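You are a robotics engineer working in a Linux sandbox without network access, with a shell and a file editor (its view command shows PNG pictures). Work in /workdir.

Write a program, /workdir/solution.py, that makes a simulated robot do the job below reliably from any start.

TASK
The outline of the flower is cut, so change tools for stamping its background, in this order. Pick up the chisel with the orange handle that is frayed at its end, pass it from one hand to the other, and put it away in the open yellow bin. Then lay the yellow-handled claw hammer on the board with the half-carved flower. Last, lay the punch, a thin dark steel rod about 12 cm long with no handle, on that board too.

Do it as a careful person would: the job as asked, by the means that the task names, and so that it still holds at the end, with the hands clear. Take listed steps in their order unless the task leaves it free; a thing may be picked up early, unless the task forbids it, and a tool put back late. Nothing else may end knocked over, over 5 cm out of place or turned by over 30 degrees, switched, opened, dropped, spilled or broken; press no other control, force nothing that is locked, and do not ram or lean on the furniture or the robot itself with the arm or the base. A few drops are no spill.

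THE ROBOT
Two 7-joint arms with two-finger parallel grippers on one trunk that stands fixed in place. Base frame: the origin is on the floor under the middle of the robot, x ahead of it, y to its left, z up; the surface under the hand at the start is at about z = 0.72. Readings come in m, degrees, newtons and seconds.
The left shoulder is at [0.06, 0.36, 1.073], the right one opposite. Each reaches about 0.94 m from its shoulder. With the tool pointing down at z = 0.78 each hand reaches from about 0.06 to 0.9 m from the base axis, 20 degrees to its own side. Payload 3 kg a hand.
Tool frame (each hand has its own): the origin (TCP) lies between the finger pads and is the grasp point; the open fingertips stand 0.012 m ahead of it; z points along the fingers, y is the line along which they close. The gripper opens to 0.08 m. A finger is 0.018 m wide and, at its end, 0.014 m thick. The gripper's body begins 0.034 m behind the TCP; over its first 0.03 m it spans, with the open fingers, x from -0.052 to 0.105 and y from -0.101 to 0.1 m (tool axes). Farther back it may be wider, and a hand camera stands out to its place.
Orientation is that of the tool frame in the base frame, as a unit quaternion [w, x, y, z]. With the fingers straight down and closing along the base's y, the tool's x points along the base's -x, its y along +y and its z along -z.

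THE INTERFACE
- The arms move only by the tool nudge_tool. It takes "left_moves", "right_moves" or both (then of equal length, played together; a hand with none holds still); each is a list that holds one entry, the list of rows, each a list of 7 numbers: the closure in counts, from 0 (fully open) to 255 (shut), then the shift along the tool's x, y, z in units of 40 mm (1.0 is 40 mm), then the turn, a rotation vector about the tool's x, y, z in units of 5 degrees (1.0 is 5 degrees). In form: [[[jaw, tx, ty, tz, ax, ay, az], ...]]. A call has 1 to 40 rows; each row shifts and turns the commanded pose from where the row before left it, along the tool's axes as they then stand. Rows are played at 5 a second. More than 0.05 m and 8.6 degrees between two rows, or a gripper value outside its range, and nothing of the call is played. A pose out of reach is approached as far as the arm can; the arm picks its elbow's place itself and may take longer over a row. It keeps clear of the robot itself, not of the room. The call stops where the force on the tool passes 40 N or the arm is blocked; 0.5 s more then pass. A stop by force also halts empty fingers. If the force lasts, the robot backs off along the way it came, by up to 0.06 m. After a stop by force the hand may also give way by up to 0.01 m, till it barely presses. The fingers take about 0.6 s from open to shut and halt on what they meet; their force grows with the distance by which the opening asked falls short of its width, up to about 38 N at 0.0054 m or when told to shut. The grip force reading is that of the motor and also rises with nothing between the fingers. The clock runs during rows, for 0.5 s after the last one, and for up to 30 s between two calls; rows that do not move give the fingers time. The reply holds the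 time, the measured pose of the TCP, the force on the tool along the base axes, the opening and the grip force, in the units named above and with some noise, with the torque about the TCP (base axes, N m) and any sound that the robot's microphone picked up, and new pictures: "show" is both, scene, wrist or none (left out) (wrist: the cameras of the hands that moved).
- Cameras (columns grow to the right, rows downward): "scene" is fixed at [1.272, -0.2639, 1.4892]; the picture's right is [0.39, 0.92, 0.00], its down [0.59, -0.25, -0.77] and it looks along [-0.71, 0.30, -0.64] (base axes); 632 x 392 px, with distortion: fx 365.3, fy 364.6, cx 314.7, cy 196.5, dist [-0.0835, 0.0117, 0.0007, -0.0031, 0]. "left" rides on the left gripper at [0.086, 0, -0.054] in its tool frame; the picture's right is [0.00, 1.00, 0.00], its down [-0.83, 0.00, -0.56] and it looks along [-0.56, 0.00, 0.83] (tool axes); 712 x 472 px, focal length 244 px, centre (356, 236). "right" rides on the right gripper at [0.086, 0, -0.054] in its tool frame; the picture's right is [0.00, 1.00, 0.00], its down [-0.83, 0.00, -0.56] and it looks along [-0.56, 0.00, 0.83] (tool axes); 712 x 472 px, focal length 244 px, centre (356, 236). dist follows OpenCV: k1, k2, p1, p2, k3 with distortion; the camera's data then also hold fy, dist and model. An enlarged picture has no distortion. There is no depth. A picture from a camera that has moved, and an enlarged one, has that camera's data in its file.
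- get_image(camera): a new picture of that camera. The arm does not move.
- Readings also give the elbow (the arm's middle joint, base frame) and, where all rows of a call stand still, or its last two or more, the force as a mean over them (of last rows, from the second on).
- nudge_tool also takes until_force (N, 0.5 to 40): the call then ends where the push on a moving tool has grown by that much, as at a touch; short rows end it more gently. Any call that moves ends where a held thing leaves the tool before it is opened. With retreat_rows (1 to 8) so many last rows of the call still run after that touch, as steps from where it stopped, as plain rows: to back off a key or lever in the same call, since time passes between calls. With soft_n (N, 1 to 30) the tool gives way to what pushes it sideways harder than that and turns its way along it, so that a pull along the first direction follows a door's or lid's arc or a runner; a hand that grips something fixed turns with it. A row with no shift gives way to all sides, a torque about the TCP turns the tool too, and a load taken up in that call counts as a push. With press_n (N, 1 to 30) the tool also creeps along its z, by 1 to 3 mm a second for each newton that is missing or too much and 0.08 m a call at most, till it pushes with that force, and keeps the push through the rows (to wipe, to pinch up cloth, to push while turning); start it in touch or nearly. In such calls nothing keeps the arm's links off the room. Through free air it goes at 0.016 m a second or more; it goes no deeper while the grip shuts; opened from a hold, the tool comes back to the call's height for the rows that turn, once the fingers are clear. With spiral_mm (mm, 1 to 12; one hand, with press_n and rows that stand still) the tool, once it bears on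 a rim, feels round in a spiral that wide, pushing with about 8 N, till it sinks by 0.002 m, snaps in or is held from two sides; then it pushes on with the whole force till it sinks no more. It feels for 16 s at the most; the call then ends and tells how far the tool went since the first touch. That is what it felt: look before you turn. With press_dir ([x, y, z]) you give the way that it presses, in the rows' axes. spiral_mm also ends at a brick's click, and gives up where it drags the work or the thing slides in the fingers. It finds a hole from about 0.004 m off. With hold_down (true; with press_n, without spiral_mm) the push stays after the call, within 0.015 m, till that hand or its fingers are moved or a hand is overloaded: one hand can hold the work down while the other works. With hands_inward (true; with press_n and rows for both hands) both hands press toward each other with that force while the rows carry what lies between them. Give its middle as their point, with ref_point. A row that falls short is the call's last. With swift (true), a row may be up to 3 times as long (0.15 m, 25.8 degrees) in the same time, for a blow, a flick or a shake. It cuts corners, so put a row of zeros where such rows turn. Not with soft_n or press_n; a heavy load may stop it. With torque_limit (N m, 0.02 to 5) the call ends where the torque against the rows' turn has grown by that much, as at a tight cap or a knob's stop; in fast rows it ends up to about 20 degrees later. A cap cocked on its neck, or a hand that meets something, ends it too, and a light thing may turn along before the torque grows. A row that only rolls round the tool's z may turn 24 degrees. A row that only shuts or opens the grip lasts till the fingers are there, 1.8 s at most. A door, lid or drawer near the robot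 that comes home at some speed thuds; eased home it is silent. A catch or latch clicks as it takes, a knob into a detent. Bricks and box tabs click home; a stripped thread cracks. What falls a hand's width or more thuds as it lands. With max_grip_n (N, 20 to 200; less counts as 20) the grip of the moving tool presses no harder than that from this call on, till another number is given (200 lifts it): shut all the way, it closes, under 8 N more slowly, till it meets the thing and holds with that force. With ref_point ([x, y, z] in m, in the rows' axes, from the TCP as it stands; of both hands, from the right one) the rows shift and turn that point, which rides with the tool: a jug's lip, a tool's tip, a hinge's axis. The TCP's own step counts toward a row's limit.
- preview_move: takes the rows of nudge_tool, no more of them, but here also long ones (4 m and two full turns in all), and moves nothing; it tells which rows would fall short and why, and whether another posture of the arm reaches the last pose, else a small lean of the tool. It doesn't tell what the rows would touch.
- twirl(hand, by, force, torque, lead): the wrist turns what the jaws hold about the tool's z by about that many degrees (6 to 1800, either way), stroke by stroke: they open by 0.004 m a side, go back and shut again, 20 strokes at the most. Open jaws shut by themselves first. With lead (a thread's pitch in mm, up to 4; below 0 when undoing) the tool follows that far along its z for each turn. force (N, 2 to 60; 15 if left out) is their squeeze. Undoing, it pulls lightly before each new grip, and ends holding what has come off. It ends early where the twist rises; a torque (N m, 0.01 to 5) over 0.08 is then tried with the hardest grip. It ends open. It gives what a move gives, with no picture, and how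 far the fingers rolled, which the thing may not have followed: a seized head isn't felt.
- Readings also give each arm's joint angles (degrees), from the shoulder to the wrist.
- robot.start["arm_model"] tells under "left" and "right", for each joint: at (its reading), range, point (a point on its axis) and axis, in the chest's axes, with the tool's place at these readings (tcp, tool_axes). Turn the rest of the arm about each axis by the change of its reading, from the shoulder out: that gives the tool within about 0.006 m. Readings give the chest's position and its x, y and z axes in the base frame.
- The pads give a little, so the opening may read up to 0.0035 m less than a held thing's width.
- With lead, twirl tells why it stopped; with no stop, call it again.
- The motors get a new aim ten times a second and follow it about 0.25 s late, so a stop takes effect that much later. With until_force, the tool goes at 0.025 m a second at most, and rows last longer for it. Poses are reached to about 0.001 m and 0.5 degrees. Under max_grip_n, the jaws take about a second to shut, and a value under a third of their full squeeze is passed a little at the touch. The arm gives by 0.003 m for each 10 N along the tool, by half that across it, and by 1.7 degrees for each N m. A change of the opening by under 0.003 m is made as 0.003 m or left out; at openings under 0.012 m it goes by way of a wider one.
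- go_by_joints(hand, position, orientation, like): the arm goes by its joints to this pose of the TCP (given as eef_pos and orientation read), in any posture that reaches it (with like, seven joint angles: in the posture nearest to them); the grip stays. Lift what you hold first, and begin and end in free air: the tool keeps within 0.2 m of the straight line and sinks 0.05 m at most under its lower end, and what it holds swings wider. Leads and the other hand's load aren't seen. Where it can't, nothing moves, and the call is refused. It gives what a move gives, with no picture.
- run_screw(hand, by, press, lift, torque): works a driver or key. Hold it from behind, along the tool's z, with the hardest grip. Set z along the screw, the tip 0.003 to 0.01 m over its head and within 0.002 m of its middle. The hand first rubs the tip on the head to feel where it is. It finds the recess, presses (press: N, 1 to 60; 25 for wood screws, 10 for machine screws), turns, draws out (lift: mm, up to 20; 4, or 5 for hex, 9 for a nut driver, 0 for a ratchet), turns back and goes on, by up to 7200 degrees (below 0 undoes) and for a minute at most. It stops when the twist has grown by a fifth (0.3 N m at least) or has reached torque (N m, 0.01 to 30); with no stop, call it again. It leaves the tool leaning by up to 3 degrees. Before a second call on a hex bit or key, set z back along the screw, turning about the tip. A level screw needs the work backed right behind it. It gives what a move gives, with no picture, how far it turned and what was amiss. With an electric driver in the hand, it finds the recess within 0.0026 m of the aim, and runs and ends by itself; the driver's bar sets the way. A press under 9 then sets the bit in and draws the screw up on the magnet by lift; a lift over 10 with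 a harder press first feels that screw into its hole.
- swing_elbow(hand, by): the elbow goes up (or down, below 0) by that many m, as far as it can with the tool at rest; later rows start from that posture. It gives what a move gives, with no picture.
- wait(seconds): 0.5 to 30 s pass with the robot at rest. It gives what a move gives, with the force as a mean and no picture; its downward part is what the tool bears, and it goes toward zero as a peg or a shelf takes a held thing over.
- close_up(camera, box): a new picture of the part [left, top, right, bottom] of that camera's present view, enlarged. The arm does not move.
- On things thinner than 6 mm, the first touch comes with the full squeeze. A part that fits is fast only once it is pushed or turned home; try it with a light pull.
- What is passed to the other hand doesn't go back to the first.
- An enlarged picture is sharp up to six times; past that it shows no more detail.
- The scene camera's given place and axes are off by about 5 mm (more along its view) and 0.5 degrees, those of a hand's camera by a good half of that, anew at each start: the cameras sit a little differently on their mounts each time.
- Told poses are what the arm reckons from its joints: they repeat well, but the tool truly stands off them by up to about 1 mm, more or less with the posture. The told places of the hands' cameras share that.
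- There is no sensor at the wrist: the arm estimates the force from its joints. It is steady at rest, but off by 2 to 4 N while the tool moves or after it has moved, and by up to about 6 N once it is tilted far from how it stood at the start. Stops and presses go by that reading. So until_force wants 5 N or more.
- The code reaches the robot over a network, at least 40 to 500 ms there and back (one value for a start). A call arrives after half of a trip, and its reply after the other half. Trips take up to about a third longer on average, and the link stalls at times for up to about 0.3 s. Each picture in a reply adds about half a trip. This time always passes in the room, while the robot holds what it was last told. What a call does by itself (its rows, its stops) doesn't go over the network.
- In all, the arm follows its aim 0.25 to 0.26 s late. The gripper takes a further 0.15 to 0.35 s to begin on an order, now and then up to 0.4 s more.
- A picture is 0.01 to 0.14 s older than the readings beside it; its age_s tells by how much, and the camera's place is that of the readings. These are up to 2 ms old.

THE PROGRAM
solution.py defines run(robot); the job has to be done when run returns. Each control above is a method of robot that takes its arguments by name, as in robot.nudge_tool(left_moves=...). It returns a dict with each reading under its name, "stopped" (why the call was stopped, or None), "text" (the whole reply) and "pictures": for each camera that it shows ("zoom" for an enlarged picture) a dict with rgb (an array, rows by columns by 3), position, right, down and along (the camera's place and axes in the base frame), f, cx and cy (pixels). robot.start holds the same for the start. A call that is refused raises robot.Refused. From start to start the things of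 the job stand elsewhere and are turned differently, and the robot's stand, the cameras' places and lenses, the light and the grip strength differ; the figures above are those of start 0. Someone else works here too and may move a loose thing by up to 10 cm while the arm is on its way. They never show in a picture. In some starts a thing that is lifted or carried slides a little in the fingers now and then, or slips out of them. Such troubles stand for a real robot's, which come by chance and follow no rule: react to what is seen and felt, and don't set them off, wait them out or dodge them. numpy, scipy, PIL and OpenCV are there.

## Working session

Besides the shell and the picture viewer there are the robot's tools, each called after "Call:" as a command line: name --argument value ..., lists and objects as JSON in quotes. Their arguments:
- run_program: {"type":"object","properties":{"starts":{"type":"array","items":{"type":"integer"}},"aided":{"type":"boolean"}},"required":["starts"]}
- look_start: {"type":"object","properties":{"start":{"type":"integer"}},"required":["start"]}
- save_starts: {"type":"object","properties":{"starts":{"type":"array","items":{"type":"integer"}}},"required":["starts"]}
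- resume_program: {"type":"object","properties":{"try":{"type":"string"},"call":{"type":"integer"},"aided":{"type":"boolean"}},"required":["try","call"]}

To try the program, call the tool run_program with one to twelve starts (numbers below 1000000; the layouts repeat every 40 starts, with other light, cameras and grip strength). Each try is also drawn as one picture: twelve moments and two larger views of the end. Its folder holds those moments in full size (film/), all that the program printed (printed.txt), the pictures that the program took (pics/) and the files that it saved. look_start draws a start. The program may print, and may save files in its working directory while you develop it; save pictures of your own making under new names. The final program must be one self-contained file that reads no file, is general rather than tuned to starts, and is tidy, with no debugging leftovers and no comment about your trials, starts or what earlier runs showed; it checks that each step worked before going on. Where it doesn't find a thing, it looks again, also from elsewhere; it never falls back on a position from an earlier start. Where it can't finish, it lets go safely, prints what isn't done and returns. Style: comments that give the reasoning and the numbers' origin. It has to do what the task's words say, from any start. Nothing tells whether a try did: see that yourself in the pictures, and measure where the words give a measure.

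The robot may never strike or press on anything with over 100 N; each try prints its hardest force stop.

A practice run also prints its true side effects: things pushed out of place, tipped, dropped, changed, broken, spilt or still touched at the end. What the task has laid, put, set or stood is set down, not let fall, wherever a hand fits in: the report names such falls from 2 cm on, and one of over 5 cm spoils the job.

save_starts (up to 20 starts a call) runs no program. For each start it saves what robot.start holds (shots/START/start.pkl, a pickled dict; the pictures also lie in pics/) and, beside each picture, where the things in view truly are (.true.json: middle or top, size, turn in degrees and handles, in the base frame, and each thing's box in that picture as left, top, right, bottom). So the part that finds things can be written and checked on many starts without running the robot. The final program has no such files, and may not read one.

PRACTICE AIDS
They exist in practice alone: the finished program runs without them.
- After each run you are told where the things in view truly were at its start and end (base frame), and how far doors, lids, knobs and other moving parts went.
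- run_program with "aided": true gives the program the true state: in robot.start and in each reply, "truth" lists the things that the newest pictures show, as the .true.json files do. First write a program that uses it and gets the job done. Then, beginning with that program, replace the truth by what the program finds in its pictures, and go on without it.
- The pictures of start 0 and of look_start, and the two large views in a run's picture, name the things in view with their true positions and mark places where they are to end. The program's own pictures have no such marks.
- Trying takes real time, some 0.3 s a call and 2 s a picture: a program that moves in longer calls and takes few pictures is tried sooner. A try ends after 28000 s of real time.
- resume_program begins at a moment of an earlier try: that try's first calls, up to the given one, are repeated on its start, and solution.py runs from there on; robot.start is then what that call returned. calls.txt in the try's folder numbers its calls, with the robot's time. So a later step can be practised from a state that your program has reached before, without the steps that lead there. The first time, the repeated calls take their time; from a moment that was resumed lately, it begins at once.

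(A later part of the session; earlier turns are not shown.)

Call:
run_program --starts '[67,76,57,58,61,62,45,51,59,107]' --aided true

```text
start 67: the program ran to its end; ended at 449 s after 159 calls; force stops 0; side effects: gouge was pushed out of place; narrow chisel was pushed out of place; picture: runs/023_start67/film.png
truly, at the start (base frame, m): flat chisel with the frayed handle middle [0.776, -0.325, 0.734], turned 100.0 degrees; offcut bin middle [0.657, 0.243, 0.783], turned -97.0 degrees; claw hammer middle [0.897, 0.041, 0.734], turned 102.0 degrees; half-carved flower board middle [0.596, -0.256, 0.729], turned -91.0 degrees; matting punch middle [0.931, 0.271, 0.725], turned -101.0 degrees
truly, at the end (base frame, m): offcut bin middle [0.657, 0.244, 0.783], turned -98.0 degrees; claw hammer middle [0.591, -0.275, 0.752], turned 178.0 degrees; half-carved flower board middle [0.593, -0.26, 0.729], turned -90.0 degrees; matting punch middle [0.539, -0.2, 0.743], turned -90.0 degrees; practice blank middle [0.545, 0.6, 0.729], turned 92.0 degrees
Once more: the hammer does not come to lie. t=201
Once more: the hammer does not come to lie. t=222
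Once more: the hammer does not come to lie. t=237
Once more: the hammer slipped out of the fingers. t=241
Once more: the punch lay where no hand could take it. t=334
Once more: the punch lay where no hand could take it. t=382
The job is done. t=449
real 1737 cpu 119 t=449 t=449

start 76: the program ran to its end; ended at 272 s after 96 calls; force stops 0; side effects: none; picture: runs/023_start76/film.png
truly, at the start (base frame, m): flat chisel with the frayed handle middle [0.778, -0.325, 0.734], turned 101.0 degrees; offcut bin middle [0.63, 0.266, 0.783], turned 100.0 degrees; claw hammer middle [0.897, 0.041, 0.734], turned 102.0 degrees; half-carved flower board middle [0.643, -0.161, 0.729], turned 90.0 degrees; matting punch middle [0.889, 0.229, 0.725], turned -41.0 degrees; wood chip middle [0.62, 0.395, 0.721], turned -161.0 degrees; pink table cover middle [0.692, -0.225, 0.699], its own corners [[1.068, -0.503, 0.595], [1.068, 0.17, 0.72], [0.446, 0.158, 0.595], [0.413, -0.535, 0.56]], 76% lying open; wood chip middle [0.51, 0.405, 0.721], turned -105.0 degrees
truly, at the end (base frame, m): offcut bin middle [0.63, 0.267, 0.783], turned 100.0 degrees; claw hammer middle [0.645, -0.174, 0.752], turned -6.0 degrees; half-carved flower board middle [0.645, -0.161, 0.729], turned 90.0 degrees; matting punch middle [0.59, -0.159, 0.743], turned 79.0 degrees; practice blank middle [0.545, 0.6, 0.729], turned 92.0 degrees; pencil middle [0.655, 0.51, 0.724], turned 93.0 degrees
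truly, parts that move: right bench drawer slides from 0 (shut) to 300 (open) mm: 0 at the start, 0 to 0 on the way, 0 at the end
The job is done. t=271
real 1000 cpu 72 t=271 t=271

start 57: the program ran to its end; ended at 295 s after 127 calls; force stops 0; side effects: none; picture: runs/023_start57/film.png
truly, at the start (base frame, m): flat chisel with the frayed handle middle [0.576, -0.275, 0.734], turned 100.0 degrees; offcut bin middle [0.573, 0.306, 0.783], turned -106.0 degrees; claw hammer middle [0.697, 0.091, 0.734], turned 102.0 degrees; half-carved flower board middle [0.406, -0.088, 0.729], turned -95.0 degrees; matting punch middle [0.81, 0.246, 0.725], turned -138.0 degrees; folded sanding pad middle [0.588, -0.169, 0.724]; pink table cover middle [0.492, -0.175, 0.699], its own corners [[0.868, -0.453, 0.595], [0.868, 0.22, 0.72], [0.247, 0.208, 0.595], [0.213, -0.487, 0.561]], 76% lying open; gouge middle [0.646, 0.453, 0.732], turned -179.0 degrees; wrapped sweet middle [0.621, 0.002, 0.726], turned 140.0 degrees; wood chip middle [0.42, 0.445, 0.721], turned -161.0 degrees
truly, at the end (base frame, m): flat chisel with the frayed handle middle [0.585, 0.326, 0.736], turned -4.0 degrees; offcut bin middle [0.573, 0.306, 0.783], turned -106.0 degrees; claw hammer middle [0.408, -0.085, 0.752], turned -6.0 degrees; half-carved flower board middle [0.405, -0.088, 0.729], turned -95.0 degrees; matting punch middle [0.458, -0.122, 0.743], turned -97.0 degrees; pencil middle [0.455, 0.56, 0.724], turned 93.0 degrees; practice blank middle [0.345, 0.65, 0.729], turned 92.0 degrees; wood chip middle [0.495, 0.69, 0.721], turned 95.0 degrees; gouge middle [0.646, 0.453, 0.732], turned -179.0 degrees; narrow chisel middle [0.681, 0.501,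 0.732], turned -174.0 degrees; diamond honing plate middle [0.67, 0.625, 0.728], turned -180.0 degrees; wooden mallet middle [0.65, 0.755, 0.75], turned -178.0 degrees
Once more: the punch slipped out of the fingers. t=220
Once more: the punch slipped out of the fingers. t=242
The job is done. t=295
real 1085 cpu 87 t=295 t=295

start 58: the program ran to its end; ended at 278 s after 109 calls; force stops 0; side effects: none; picture: runs/023_start58/film.png
truly, at the start (base frame, m): flat chisel with the frayed handle middle [0.726, -0.325, 0.734], turned 100.0 degrees; offcut bin middle [0.519, 0.242, 0.783], turned 28.0 degrees; claw hammer middle [0.847, 0.041, 0.734], turned 102.0 degrees; half-carved flower board middle [0.483, -0.231, 0.729], turned 85.0 degrees; matting punch middle [0.82, 0.269, 0.725], turned 94.0 degrees; pink table cover middle [0.641, -0.225, 0.699], its own corners [[1.018, -0.503, 0.595], [1.018, 0.17, 0.72], [0.397, 0.158, 0.595], [0.362, -0.535, 0.561]], 76% lying open; folded sanding pad middle [0.738, -0.219, 0.724]; wood chip middle [0.57, 0.395, 0.721], turned -161.0 degrees; wood chip middle [0.46, 0.405, 0.721], turned -105.0 degrees
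truly, at the end (base frame, m): flat chisel with the frayed handle middle [0.536, 0.255, 0.736], turned -52.0 degrees; offcut bin middle [0.52, 0.241, 0.783], turned 29.0 degrees; claw hammer middle [0.469, -0.256, 0.752], turned 173.0 degrees; half-carved flower board middle [0.483, -0.231, 0.729], turned 85.0 degrees; matting punch middle [0.543, -0.21, 0.743], turned 84.0 degrees; practice blank middle [0.495, 0.6, 0.729], turned 92.0 degrees; pencil middle [0.605, 0.51, 0.724], turned 93.0 degrees
Once more: the punch slipped out of the fingers. t=223
The job is done. t=278
real 1197 cpu 83 t=278 t=278

start 61: the program ran to its end; ended at 218 s after 87 calls; force stops 0; side effects: none; picture: runs/023_start61/film.png
truly, at the start (base frame, m): flat chisel with the frayed handle middle [0.776, -0.375, 0.734], turned 100.0 degrees; offcut bin middle [0.593, 0.182, 0.783], turned 167.0 degrees; claw hammer middle [0.897, -0.009, 0.734], turned 102.0 degrees; half-carved flower board middle [0.643, -0.211, 0.729], turned 90.0 degrees; matting punch middle [0.89, 0.159, 0.725], turned -35.0 degrees; wood chip middle [0.51, 0.355, 0.721], turned -105.0 degrees; wood chip middle [0.62, 0.345, 0.721], turned -161.0 degrees; pink table cover middle [0.691, -0.275, 0.699], its own corners [[1.068, -0.553, 0.595], [1.068, 0.12, 0.72], [0.448, 0.108, 0.595], [0.412, -0.586, 0.561]], 76% lying open
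truly, at the end (base frame, m): offcut bin middle [0.59, 0.177, 0.783], turned 169.0 degrees; claw hammer middle [0.639, -0.214, 0.752], turned 179.0 degrees; half-carved flower board middle [0.644, -0.212, 0.729], turned 90.0 degrees; matting punch middle [0.588, -0.208, 0.743], turned -91.0 degrees; practice blank middle [0.545, 0.55, 0.729], turned 92.0 degrees; pencil middle [0.655, 0.46, 0.724], turned 93.0 degrees
Once more: the chisel slipped out of the fingers. t=95
The job is done. t=218
real 944 cpu 69 t=218 t=218

start 62: the program ran to its end; ended at 296 s after 114 calls; force stops 0; side effects: none; picture: runs/023_start62/film.png
truly, at the start (base frame, m): flat chisel with the frayed handle middle [0.578, -0.375, 0.734], turned 101.0 degrees; offcut bin middle [0.373, 0.166, 0.783], turned 153.0 degrees; claw hammer middle [0.697, -0.009, 0.734], turned 102.0 degrees; half-carved flower board middle [0.397, -0.334, 0.729], turned 81.0 degrees; matting punch middle [0.839, 0.334, 0.725], turned -56.0 degrees; gouge middle [0.646, 0.353, 0.732], turned -179.0 degrees; narrow chisel middle [0.681, 0.401, 0.732], turned -174.0 degrees; folded sanding pad middle [0.588, -0.269, 0.724]; pink table cover middle [0.492, -0.275, 0.699], its own corners [[0.868, -0.553, 0.595], [0.868, 0.12, 0.72], [0.247, 0.108, 0.595], [0.213, -0.585, 0.56]], 76% lying open; wood chip middle [0.42, 0.345, 0.721], turned -161.0 degrees
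truly, at the end (base frame, m): flat chisel with the frayed handle middle [0.386, 0.153, 0.736], turned -105.0 degrees; offcut bin middle [0.373, 0.166, 0.783], turned 153.0 degrees; claw hammer middle [0.4, -0.336, 0.752], turned -9.0 degrees; half-carved flower board middle [0.396, -0.335, 0.729], turned 81.0 degrees; matting punch middle [0.441, -0.352, 0.743], turned -109.0 degrees; pencil middle [0.455, 0.46, 0.724], turned 93.0 degrees; practice blank middle [0.345, 0.55, 0.729], turned 92.0 degrees; wooden mallet middle [0.65, 0.655, 0.75], turned -178.0 degrees; wood chip middle [0.42, 0.345, 0.721], turned -161.0 degrees; wood chip middle [0.31, 0.355, 0.721], turned -105.0 degrees; diamond honing plate middle [0.67, 0.525, 0.728], turned -180.0 degrees; gouge middle [0.646, 0.353, 0.732], turned -179.0 degrees; narrow chisel middle [0.681, 0.401, 0.732], turned -174.0 degrees; folded sanding pad middle [0.588, -0.269, 0.724]; pink table cover middle [0.492, -0.275, 0.699], its own corners [[0.868, -0.553, 0.595], [0.868, 0.12, 0.72], [0.247, 0.108, 0.595], [0.213, -0.585, 0.56]], 76% lying open
Once more: the punch is no longer where it was. t=227
The job is done. t=296
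real 1043 cpu 79 t=296 t=296

start 45: the program ran to its end; ended at 258 s after 95 calls; force stops 0; side effects: none; picture: runs/023_start45/film.png
truly, at the start (base frame, m): flat chisel with the frayed handle middle [0.677, -0.325, 0.734], turned 100.0 degrees; offcut bin middle [0.459, 0.217, 0.783], turned -20.0 degrees; claw hammer middle [0.797, 0.041, 0.734], turned 102.0 degrees; half-carved flower board middle [0.489, -0.192, 0.729], turned -99.0 degrees; matting punch middle [0.778, 0.303, 0.725], turned 46.0 degrees; wood chip middle [0.52, 0.395, 0.721], turned -161.0 degrees; folded sanding pad middle [0.688, -0.219, 0.724]; wood chip middle [0.41, 0.405, 0.721], turned -105.0 degrees; pencil middle [0.555, 0.51, 0.724], turned 93.0 degrees; pink table cover middle [0.591, -0.225, 0.699], its own corners [[0.968, -0.503, 0.595], [0.968, 0.17, 0.72], [0.345, 0.158, 0.595], [0.311, -0.529, 0.56]], 76% lying open; gouge middle [0.746, 0.403, 0.732], turned -179.0 degrees
truly, at the end (base frame, m): flat chisel with the frayed handle middle [0.451, 0.229, 0.736], turned 48.0 degrees; offcut bin middle [0.458, 0.215, 0.783], turned -20.0 degrees; claw hammer middle [0.488, -0.197, 0.752], turned 170.0 degrees; half-carved flower board middle [0.489, -0.193, 0.729], turned -99.0 degrees; matting punch middle [0.438, -0.177, 0.743], turned -100.0 degrees; practice blank middle [0.445, 0.6, 0.729], turned 92.0 degrees; pencil middle [0.555, 0.51, 0.724], turned 93.0 degrees; wood chip middle [0.52, 0.395, 0.721], turned -161.0 degrees; wooden mallet middle [0.75, 0.705, 0.75], turned -178.0 degrees
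The job is done. t=258
real 1132 cpu 71 t=258 t=258

start 51: the program ran to its end; ended at 228 s after 87 calls; force stops 0; side effects: none; picture: runs/023_start51/film.png
truly, at the start (base frame, m): flat chisel with the frayed handle middle [0.727, -0.375, 0.734], turned 100.0 degrees; offcut bin middle [0.529, 0.242, 0.783], turned 89.0 degrees; claw hammer middle [0.847, -0.009, 0.734], turned 102.0 degrees; half-carved flower board middle [0.519, -0.267, 0.729], turned -107.0 degrees; matting punch middle [0.828, 0.253, 0.725], turned 172.0 degrees; wood chip middle [0.46, 0.355, 0.721], turned -105.0 degrees; gouge middle [0.796, 0.353, 0.732], turned -179.0 degrees; pink table cover middle [0.641, -0.275, 0.699], its own corners [[1.018, -0.553, 0.595], [1.018, 0.12, 0.72], [0.397, 0.108, 0.595], [0.364, -0.587, 0.561]], 76% lying open; pencil middle [0.605, 0.46, 0.724], turned 93.0 degrees; folded sanding pad middle [0.738, -0.269, 0.724]
truly, at the end (base frame, m): flat chisel with the frayed handle middle [0.522, 0.267, 0.736], turned 17.0 degrees; offcut bin middle [0.526, 0.242, 0.783], turned 88.0 degrees; claw hammer middle [0.531, -0.267, 0.752], turned -17.0 degrees; half-carved flower board middle [0.52, -0.268, 0.729], turned -107.0 degrees; matting punch middle [0.462, -0.277, 0.743], turned -107.0 degrees; practice blank middle [0.495, 0.55, 0.729], turned 92.0 degrees; pencil middle [0.605, 0.46, 0.724], turned 93.0 degrees; wooden mallet middle [0.8, 0.655, 0.75], turned -178.0 degrees
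Once more: the chisel slipped out of the fingers. t=96
The job is done. t=227
real 910 cpu 70 t=227 t=227

start 59: the program ran to its end; ended at 275 s after 111 calls; force stops 0; side effects: none; picture: runs/023_start59/film.png
truly, at the start (base frame, m): flat chisel with the frayed handle middle [0.728, -0.325, 0.734], turned 101.0 degrees; offcut bin middle [0.507, 0.228, 0.783], turned -63.0 degrees; claw hammer middle [0.847, 0.041, 0.734], turned 102.0 degrees; half-carved flower board middle [0.496, -0.187, 0.729], turned 96.0 degrees; matting punch middle [0.76, 0.303, 0.725], turned 121.0 degrees; pink table cover middle [0.641, -0.225, 0.699], its own corners [[1.018, -0.503, 0.595], [1.018, 0.17, 0.72], [0.401, 0.158, 0.595], [0.363, -0.535, 0.56]], 76% lying open; folded sanding pad middle [0.738, -0.219, 0.724]
truly, at the end (base frame, m): offcut bin middle [0.507, 0.228, 0.783], turned -64.0 degrees; claw hammer middle [0.497, -0.182, 0.752], turned 5.0 degrees; half-carved flower board middle [0.495, -0.186, 0.729], turned 96.0 degrees; matting punch middle [0.552, -0.219, 0.744], turned 95.0 degrees; practice blank middle [0.495, 0.6, 0.729], turned 92.0 degrees; pencil middle [0.605, 0.51, 0.724], turned 93.0 degrees
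Once more: the fingers came down on something by the punch. t=215
The job is done. t=275
real 1232 cpu 81 t=275 t=275

start 107: the program ran to its end; ended at 344 s after 125 calls; force stops 0; side effects: gouge was pushed out of place; picture: runs/023_start107/film.png
truly, at the start (base frame, m): flat chisel with the frayed handle middle [0.777, -0.325, 0.734], turned 100.0 degrees; offcut bin middle [0.657, 0.243, 0.783], turned -97.0 degrees; claw hammer middle [0.897, 0.041, 0.734], turned 102.0 degrees; half-carved flower board middle [0.596, -0.256, 0.729], turned -91.0 degrees; matting punch middle [0.931, 0.272, 0.725], turned -101.0 degrees; pink table cover middle [0.692, -0.225, 0.699], its own corners [[1.068, -0.503, 0.595], [1.068, 0.17, 0.72], [0.447, 0.158, 0.595], [0.412, -0.533, 0.56]], 76% lying open; folded sanding pad middle [0.788, -0.219, 0.724]
truly, at the end (base frame, m): flat chisel with the frayed handle middle [0.667, 0.231, 0.736], turned 16.0 degrees; offcut bin middle [0.656, 0.243, 0.783], turned -97.0 degrees; claw hammer middle [0.589, -0.253, 0.752], turned 178.0 degrees; half-carved flower board middle [0.597, -0.257, 0.729], turned -90.0 degrees; matting punch middle [0.533, -0.185, 0.743], turned -91.0 degrees; practice blank middle [0.545, 0.6, 0.729], turned 92.0 degrees; pencil middle [0.655, 0.51, 0.724], turned 93.0 degrees; wood chip middle [0.695, 0.64, 0.721], turned 95.0 degrees
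Once more: the punch lay where no hand could take it. t=237
Once more: the punch lay where no hand could take it. t=282
The job is done. t=344
real 1354 cpu 105 t=344 t=344
```

```bash
cd /workdir; sed -n '18,200p' runs/023_start67/detail.txt | cut -c1-230
```

```text
  feel left False dz 0.0000 z 0.8823 F [-1.5  1.1  0.7] {'force': 14} t=117 pic 10
  feel left False dz -0.0004 z 0.8133 F [-0.2  0.1  0.6] {'force': 12, 'creep': 0.006} t=122 pic 10
   MOVED flat chisel with the frayed handle [0.594, 0.236, 0.974] -69.0 -> [0.668, 0.229, 0.736] 16.0 167
  tool_fits chisel [0.668 0.23  0.738] dip 3 s0.61 f0.71 | [0.675 0.26  0.836] dip -64 s0.29 f0.51 err [0.6 0.5 0.8] true z 0.736 t=132 pic 12
  find_box bin [0.659 0.245 3.013] err [-1.3 -1.9 -0.3] t=132 pic 12
  tool_fits hammer [0.899 0.035 0.734] dip 0 s0.69 f0.85 | [0.899 0.035 0.734] dip 0 s0.69 f0.85 err [ 0.4 -1.3  0.1] true z 0.734 t=153 pic 14
  hover right [0.819 0.018 0.737] yaw 192 pitch 24 cost 2.1 st -0.08 depth 0.0030 open 0.051 t=170 pic 14
  confirm hammer OK s0.69 shown 0.73 d [-1.5  0.1] -0.6 err [-1.1 -1.1 -0.5] t=170 pic 15
  confirm hammer OK s0.66 shown 0.61 d [1.3 0.3] -0.7 err [ 0.2 -0.9 -1.2] t=172 pic 16
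  feel right False dz -0.0002 z 0.7365 F [-1.2  0.1  2.2] {'creep': 0.005} t=176 pic 16
  shut right 0.028 t=178 pic 16
   inhand right hammer off [-0.006 -0.005 -0.055] tilt 55 exp 0 w 0.0272 t=191
  find_box board None  t=191 pic 17
  feel right True dz 0.0490 z 0.7687 F [-2.   2.3 -1.4] {'force': 12, 'creep': 0.049} t=198 pic 17
  feel right True dz 0.0484 z 0.7681 F [-1.5  1.4 -1.3] {'force': 12, 'creep': 0.049} t=201 pic 17
Once more: the hammer does not come to lie.
   inhand right hammer off [-0.005 -0.006  0.012] tilt 6 exp 6 w 0.0272 t=204
  find_box board [ 0.597 -0.259  1.554] err [3.  1.2 0. ] t=204 pic 18
   inhand right hammer off [-0.005 -0.006  0.012] tilt 1 exp 0 w 0.0272 t=212
  find_box board [ 0.596 -0.261  1.546] err [ 5.3  0.3 -0.4] t=212 pic 19
  feel right True dz 0.0486 z 0.7683 F [-0.7 -1.4 -5.8] {'force': 12, 'creep': 0.049} t=219 pic 19
  feel right True dz 0.0486 z 0.7683 F [-1.2 -1.9 -7. ] {'force': 12, 'creep': 0.049} t=222 pic 19
Once more: the hammer does not come to lie.
  feel right True dz 0.0484 z 0.7501 F [-0.5  1.2 -1.8] {'force': 12, 'creep': 0.049} t=233 pic 19
  feel right True dz 0.0485 z 0.7502 F [-1.2  0.3 -1.2] {'force': 12, 'creep': 0.049} t=237 pic 19
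Once more: the hammer does not come to lie.
Once more: the hammer slipped out of the fingers.
   MOVED claw hammer [0.603, -0.26, 0.831] -1.0 -> [0.668, -0.264, 0.749] 84.0 2
   MOVED half-carved flower board [0.596, -0.256, 0.729] -91.0 -> [0.593, -0.259, 0.729] -90.0 0
  tool_fits hammer [ 0.667 -0.272  0.746] dip 3 s0.63 f0.72 | [ 0.609 -0.264  0.752] dip 0 s0.33 f0.76 err [-0.4 -3.1 -0. ] true z 0.749 t=247 pic 21
  hover right [ 0.599 -0.265  0.753] yaw 166 pitch 0 cost 4.6 st -0.068 depth 0.0030 open 0.054 t=258 pic 21
  confirm hammer OK s0.67 shown 0.66 d [0.  1.1] -0.4 err [-0.4 -2.  -0.5] t=258 pic 22
  confirm hammer OK s0.68 shown 0.54 d [-4.   1.1] 2.3 err [-4.3 -0.8  1.8] t=260 pic 23
  feel right False dz 0.0001 z 0.7528 F [-0.9 -2.1  1.2] {'creep': 0.005} t=265 pic 23
  shut right 0.028 t=267 pic 23
   inhand right hammer off [-0.006 -0.005 -0.029] tilt 29 exp 0 w 0.028 t=279
  find_box board None  t=279 pic 24
  feel right True dz 0.0367 z 0.7567 F [-0.7 -0.4 -4.8] {'force': 12, 'creep': 0.049} t=288 pic 24
   MOVED claw hammer [0.591, -0.283, 0.884] 179.0 -> [0.59, -0.275, 0.752] 178.0 1
  find_box board [ 0.595 -0.261  1.568] err [ 1.3  2.  -0.1] t=295 pic 25
  confirm hammer OK s0.63 shown 1.00 d [-2.2 -1.8] -0.1 err [-3.4 -2.5  0.3] t=295 pic 25
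  look_at_board hammer margin 0.013 t=295 pic 25
  tool_fits punch [0.933 0.271 0.725] dip 0 s0.69 f0.57 | [0.933 0.271 0.725] dip 0 s0.67 f0.49 err [-0.3  2.1  0. ] true z 0.725 t=301 pic 27
  hover None t=301 pic 27
  hover left [0.888 0.215 0.744] yaw -50 pitch -20 cost 117.4 DRAG 0.03 [0. 0.] t=326 pic 27
  feel left True dz 0.0084 z 0.7452 F [ 0.3 -0.4  1.2] {'creep': 0.014} t=330 pic 27
  feel left False dz 0.0026 z 0.7448 F [-0.4 -0.3  4.8] {'force': 20} t=331 pic 27
Once more: the punch lay where no hand could take it.
   MOVED matting punch [0.931, 0.271, 0.725] -101.0 -> [0.909, 0.253, 0.725] -101.0 0
  tool_fits punch [0.911 0.253 0.725] dip 0 s0.73 f0.64 | [0.909 0.541 0.725] dip 0 s0.43 f0.00 err [-0.4  1.7  0.4] true z 0.725 t=349 pic 29
  hover None t=349 pic 29
  hover left [0.912 0.326 0.744] yaw -180 pitch 20 cost 9.7 DRAG 0.0 [-0.056  0.083] t=369 pic 29
  feel left True dz 0.0079 z 0.7447 F [ 0.3  0.4 -0.5] {'creep': 0.014} t=373 pic 29
  feel left False dz 0.0033 z 0.7450 F [0.1 0.7 3.9] {'force': 20} t=374 pic 29
  feel left False dz -0.0004 z 0.7446 F [ 1.  -1.2  4. ] {'force': 20} t=380 pic 29
Once more: the punch lay where no hand could take it.
   MOVED matting punch [0.909, 0.253, 0.725] -101.0 -> [0.856, 0.334, 0.725] -101.0 0
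   MOVED gouge [0.846, 0.403, 0.732] -179.0 -> [0.818, 0.473, 0.733] -173.0 123
   MOVED narrow chisel [0.881, 0.451, 0.732] -174.0 -> [0.867, 0.505, 0.732] -166.0 114
  tool_fits punch [0.854 0.334 0.725] dip 0 s0.74 f0.71 | [0.829 0.548 0.725] dip 0 s0.44 f0.00 err [ 0.7 -1.5  0.3] true z 0.725 t=386 pic 31
  tool_fits punch [0.856 0.334 0.725] dip 0 s0.72 f0.61 | [0.856 0.334 0.725] dip 0 s0.70 f0.54 err [ 0.1  0.1 -0.2] true z 0.725 t=393 pic 33
  hover left [0.86  0.354 0.735] yaw -116 pitch 10 cost 1.8 st -0.022 depth 0.0104 open 0.040 t=404 pic 33
  confirm punch OK s0.72 shown 1.00 d [0.9 0.8] -0.2 err [ 1.   0.9 -0.4] t=404 pic 34
  confirm punch OK s0.56 shown 1.00 d [ 1.6 -0.6] -1.5 err [ 2.6  0.3 -1.9] t=406 pic 35
  feel left False dz 0.0004 z 0.7356 F [ 0.4 -0.2  0.8] {'creep': 0.005} t=410 pic 35
  shut left 0.0096 t=412 pic 35
   inhand left punch off [ 0.    -0.001  0.002] tilt 5 exp 0 w 0.0096 t=426
  find_box board [ 0.596 -0.257  1.575] err [-2.6  3.1  0.2] t=426 pic 36
  feel left True dz 0.0386 z 0.7568 F [ 0.1 -0.4 -0.2] {'force': 8, 'creep': 0.049} t=434 pic 36
   MOVED matting punch [0.541, -0.201, 0.849] -90.0 -> [0.539, -0.2, 0.743] -90.0 0
  find_box board [ 0.596 -0.257  1.575] err [-2.5  3.1  0.2] t=445 pic 37
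  confirm hammer OK s0.72 shown 1.00 d [ 5.5 -1.5] 0.0 err [ 2.1 -3.   0.3] t=445 pic 37
  confirm punch OK s0.86 shown 1.00 d [-2.9  2. ] -0.1 err [-1.4  2.9  0.3] t=445 pic 37
  look_at_board hammer margin 0.014 punch margin 0.028 t=445 pic 37
The job is done.
real 1737 cpu 119 t=449
```

```bash
cd /workdir && for s in 62 59; do echo == $s; grep -A100 "look_at_board hammer" runs/023_start$s/detail.txt | cut -c1-230; done; for s in 61 51; do echo == $s;  grep -B4 -A5 "Once more" runs/023_start$s/detail.txt | cut -c1-230; done
```

```text
== 62
  look_at_board hammer margin 0.013 t=206 pic 19
  tool_fits punch [0.843 0.338 0.725] dip 0 s0.71 f0.69 | [0.631 0.392 0.747] dip 36 s0.70 f0.00 err [-1.1  5.7  0. ] true z 0.725 t=215 pic 21
  hover left [0.842 0.34  0.735] yaw -56 pitch -10 cost 1.3 st 0.0 depth 0.0104 open 0.034 t=225 pic 21
  confirm punch OK s0.75 shown 1.00 d [-1.6 -0.4] 1.0 err [-2.7  5.3  1. ] t=225 pic 22
   MOVED matting punch [0.839, 0.334, 0.725] -56.0 -> [0.873, 0.392, 0.725] -56.0 0
  confirm punch NO s0.03 shown 0.47 d [-98.8   5.6] -2.0 err [-72.5 -51.4  -1. ] t=227 pic 23
Once more: the punch is no longer where it was.
   MOVED matting punch [0.873, 0.392, 0.725] -56.0 -> [0.884, 0.412, 0.725] -58.0 0
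  tool_fits punch [0.888 0.416 0.725] dip 0 s0.46 fnan | [0.863 0.457 0.725] dip 0 s0.34 fnan err [-1.3  5.9 -1.3] true z 0.725 t=233 pic 25
  tool_fits punch [0.889 0.412 0.725] dip 0 s0.65 f0.51 | [0.771 0.505 0.725] dip 0 s0.47 f0.17 err [2.4 4.  0.2] true z 0.725 t=241 pic 27
  hover left [0.865 0.449 0.735] yaw -43 pitch -10 cost 2.2 st -0.042 depth 0.0104 open 0.041 t=252 pic 27
  confirm punch OK s0.64 shown 1.00 d [-7.4  0.6] 0.3 err [-5.   4.5  0.5] t=252 pic 28
  confirm punch OK s0.50 shown 1.00 d [-7.2  0.6] 0.9 err [-12.2   5.1   1.4] t=254 pic 29
  feel left False dz 0.0006 z 0.7358 F [ 1.7 -1.4  1. ] {'creep': 0.005} t=258 pic 29
  shut left 0.0098 t=260 pic 29
   inhand left punch off [-0.007  0.001  0.001] tilt 1 exp 0 w 0.0098 t=273
  find_box board [ 0.4   -0.338  1.384] err [-3.4 -3.9 -1.7] t=273 pic 30
  feel left True dz 0.0359 z 0.7541 F [ 1.4 -0.2 -1. ] {'force': 8, 'creep': 0.049} t=282 pic 30
   MOVED matting punch [0.441, -0.353, 0.868] -110.0 -> [0.441, -0.352, 0.743] -109.0 0
  find_box board [ 0.396 -0.338  1.404] err [-3.4 -0.6 -0.5] t=293 pic 31
  confirm hammer OK s0.68 shown 1.00 d [ 0.1 -0.6] 0.2 err [3.  0.2 0.9] t=293 pic 31
  confirm punch OK s0.86 shown 1.00 d [6.5 1.2] 0.5 err [-0.2  1.6  0.3] t=293 pic 31
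  look_at_board hammer margin 0.012 punch margin 0.026 t=293 pic 31
The job is done.
real 1043 cpu 79 t=296
== 59
  look_at_board hammer margin 0.014 t=192 pic 18
  tool_fits punch [0.859 0.54  0.725] dip 0 s0.58 f0.51 | [0.777 0.54  0.725] dip 0 s0.55 f0.11 err [ 152.2 -207.1   58.9] true z 0.725 t=200 pic 20
  hover left [0.817 0.54  0.734] yaw -0 pitch 0 cost 2.1 st 0.042 depth 0.0090 open 0.032 t=211 pic 20
  confirm punch OK s0.59 shown 1.00 d [-4.1 -0.6] 0.0 err [ 150.6 -211.    58.9] t=211 pic 21
  confirm punch OK s0.57 shown 1.00 d [ 8.3 -0.6] -0.7 err [ 155.4 -204.2   58.2] t=212 pic 22
  feel left True dz 0.0143 z 0.7483 F [-0.3  0.5  1. ] {'creep': 0.005} t=215 pic 22
Once more: the fingers came down on something by the punch.
  tool_fits punch [0.755 0.302 0.727] dip 10 s0.61 f0.45 | [0.86  0.538 0.733] dip 6 s0.55 f0.44 err [ 1.6  4.4 -2. ] true z 0.725 t=220 pic 24
  tool_fits punch [0.759 0.3   0.735] dip -4 s0.65 f0.51 | [0.761 0.299 0.725] dip 0 s0.63 f0.56 err [-1.8  2.7  0.1] true z 0.725 t=227 pic 26
  hover left [0.759 0.3   0.738] yaw -59 pitch 0 cost 1.3 st 0.0 depth 0.0030 open 0.034 t=237 pic 26
  confirm punch OK s0.71 shown 1.00 d [ 2.5 -0.6] 0.0 err [0.7 2.1 0.1] t=237 pic 27
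  confirm punch OK s0.66 shown 1.00 d [ 1.3 -0.8] -0.2 err [ 2.   1.3 -0.1] t=238 pic 28
  feel left False dz 0.0005 z 0.7385 F [-0.7  0.3  1. ] {'creep': 0.005} t=242 pic 28
  shut left 0.0095 t=244 pic 28
   inhand left punch off [-0.001 -0.001  0.011] tilt 4 exp 0 w 0.0095 t=255
  find_box board [ 0.494 -0.191  1.628] err [-4.9  2.1 -2.7] t=255 pic 29
  feel left True dz 0.0453 z 0.7563 F [-0.8  0.6  1.3] {'force': 8, 'creep': 0.049} t=262 pic 29
   MOVED matting punch [0.552, -0.219, 0.82] 95.0 -> [0.552, -0.219, 0.744] 95.0 0
  find_box board [ 0.495 -0.19   1.668] err [-3.7  0.  -0.4] t=272 pic 30
  confirm hammer OK s0.65 shown 1.00 d [-0.1 -0.9] 0.4 err [ 5.3 -1.4  0.4] t=272 pic 30
  confirm punch OK s0.80 shown 1.00 d [-6.3  1.2] 0.4 err [-4.4  0.4  0.2] t=272 pic 30
  look_at_board hammer margin 0.012 punch margin 0.030 t=272 pic 30
The job is done.
real 1232 cpu 81 t=275
== 61
   inhand right chisel off [ 0.003 -0.     0.002] tilt 87 exp 90 w 0.0286 t=77
  station_by_butt -0.037 -> -0.030 t=77 pic 9
  feel left False dz 0.0000 z 0.9940 F [ 0.2 -0.6  1.1] {} t=81 pic 9
  shut left 0.0046 t=83 pic 9
Once more: the chisel slipped out of the fingers.
   MOVED flat chisel with the frayed handle [0.661, -0.118, 0.917] 93.0 -> [0.575, 0.185, 0.736] -112.0 5
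   MOVED offcut bin [0.593, 0.182, 0.783] 167.0 -> [0.59, 0.177, 0.783] 169.0 0
  tool_fits chisel [0.574 0.181 0.74 ] dip 12 s0.69 f0.73 | [0.838 0.357 0.734] dip 3 s0.29 fnan err [ 3.7  0.8 -0.3] true z 0.736 t=100 pic 11
  tool_fits hammer [ 0.898 -0.012  0.734] dip 0 s0.69 f0.89 | [ 0.898 -0.012  0.734] dip 0 s0.69 f0.87 err [ 0.7  1.7 -0.3] true z 0.734 t=118 pic 13
  hover right [ 0.819 -0.029  0.737] yaw 192 pitch 16 cost 1.5 st -0.08 depth 0.0030 open 0.051 t=128 pic 13
== 51
   inhand right chisel off [0.017 0.001 0.006] tilt 89 exp 90 w 0.0285 t=81
  station_by_butt -0.044 -> -0.027 t=81 pic 9
  feel left False dz 0.0002 z 0.9838 F [0.9 1.5 0. ] {} t=85 pic 9
  shut left 0.0049 t=87 pic 9
Once more: the chisel slipped out of the fingers.
   MOVED flat chisel with the frayed handle [0.599, -0.118, 0.902] 90.0 -> [0.522, 0.267, 0.736] 17.0 7
  tool_fits chisel [0.518 0.265 0.738] dip 3 s0.60 f0.69 | [0.436 0.238 0.738] dip 3 s0.30 f0.74 err [-4.7 -0.9 -0.7] true z 0.736 t=105 pic 11
  tool_fits hammer [ 0.847 -0.011  0.734] dip 0 s0.68 f0.91 | [ 0.848 -0.011  0.734] dip 0 s0.67 f0.85 err [-0.5  3.4 -0.8] true z 0.734 t=124 pic 13
  hover right [ 0.768 -0.026  0.737] yaw 191 pitch 0 cost 1.3 st -0.08 depth 0.0030 open 0.051 t=136 pic 13
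  confirm hammer OK s0.66 shown 0.63 d [0.7 0.3] 0.8 err [0.2 3.6 0.1] t=136 pic 14
```

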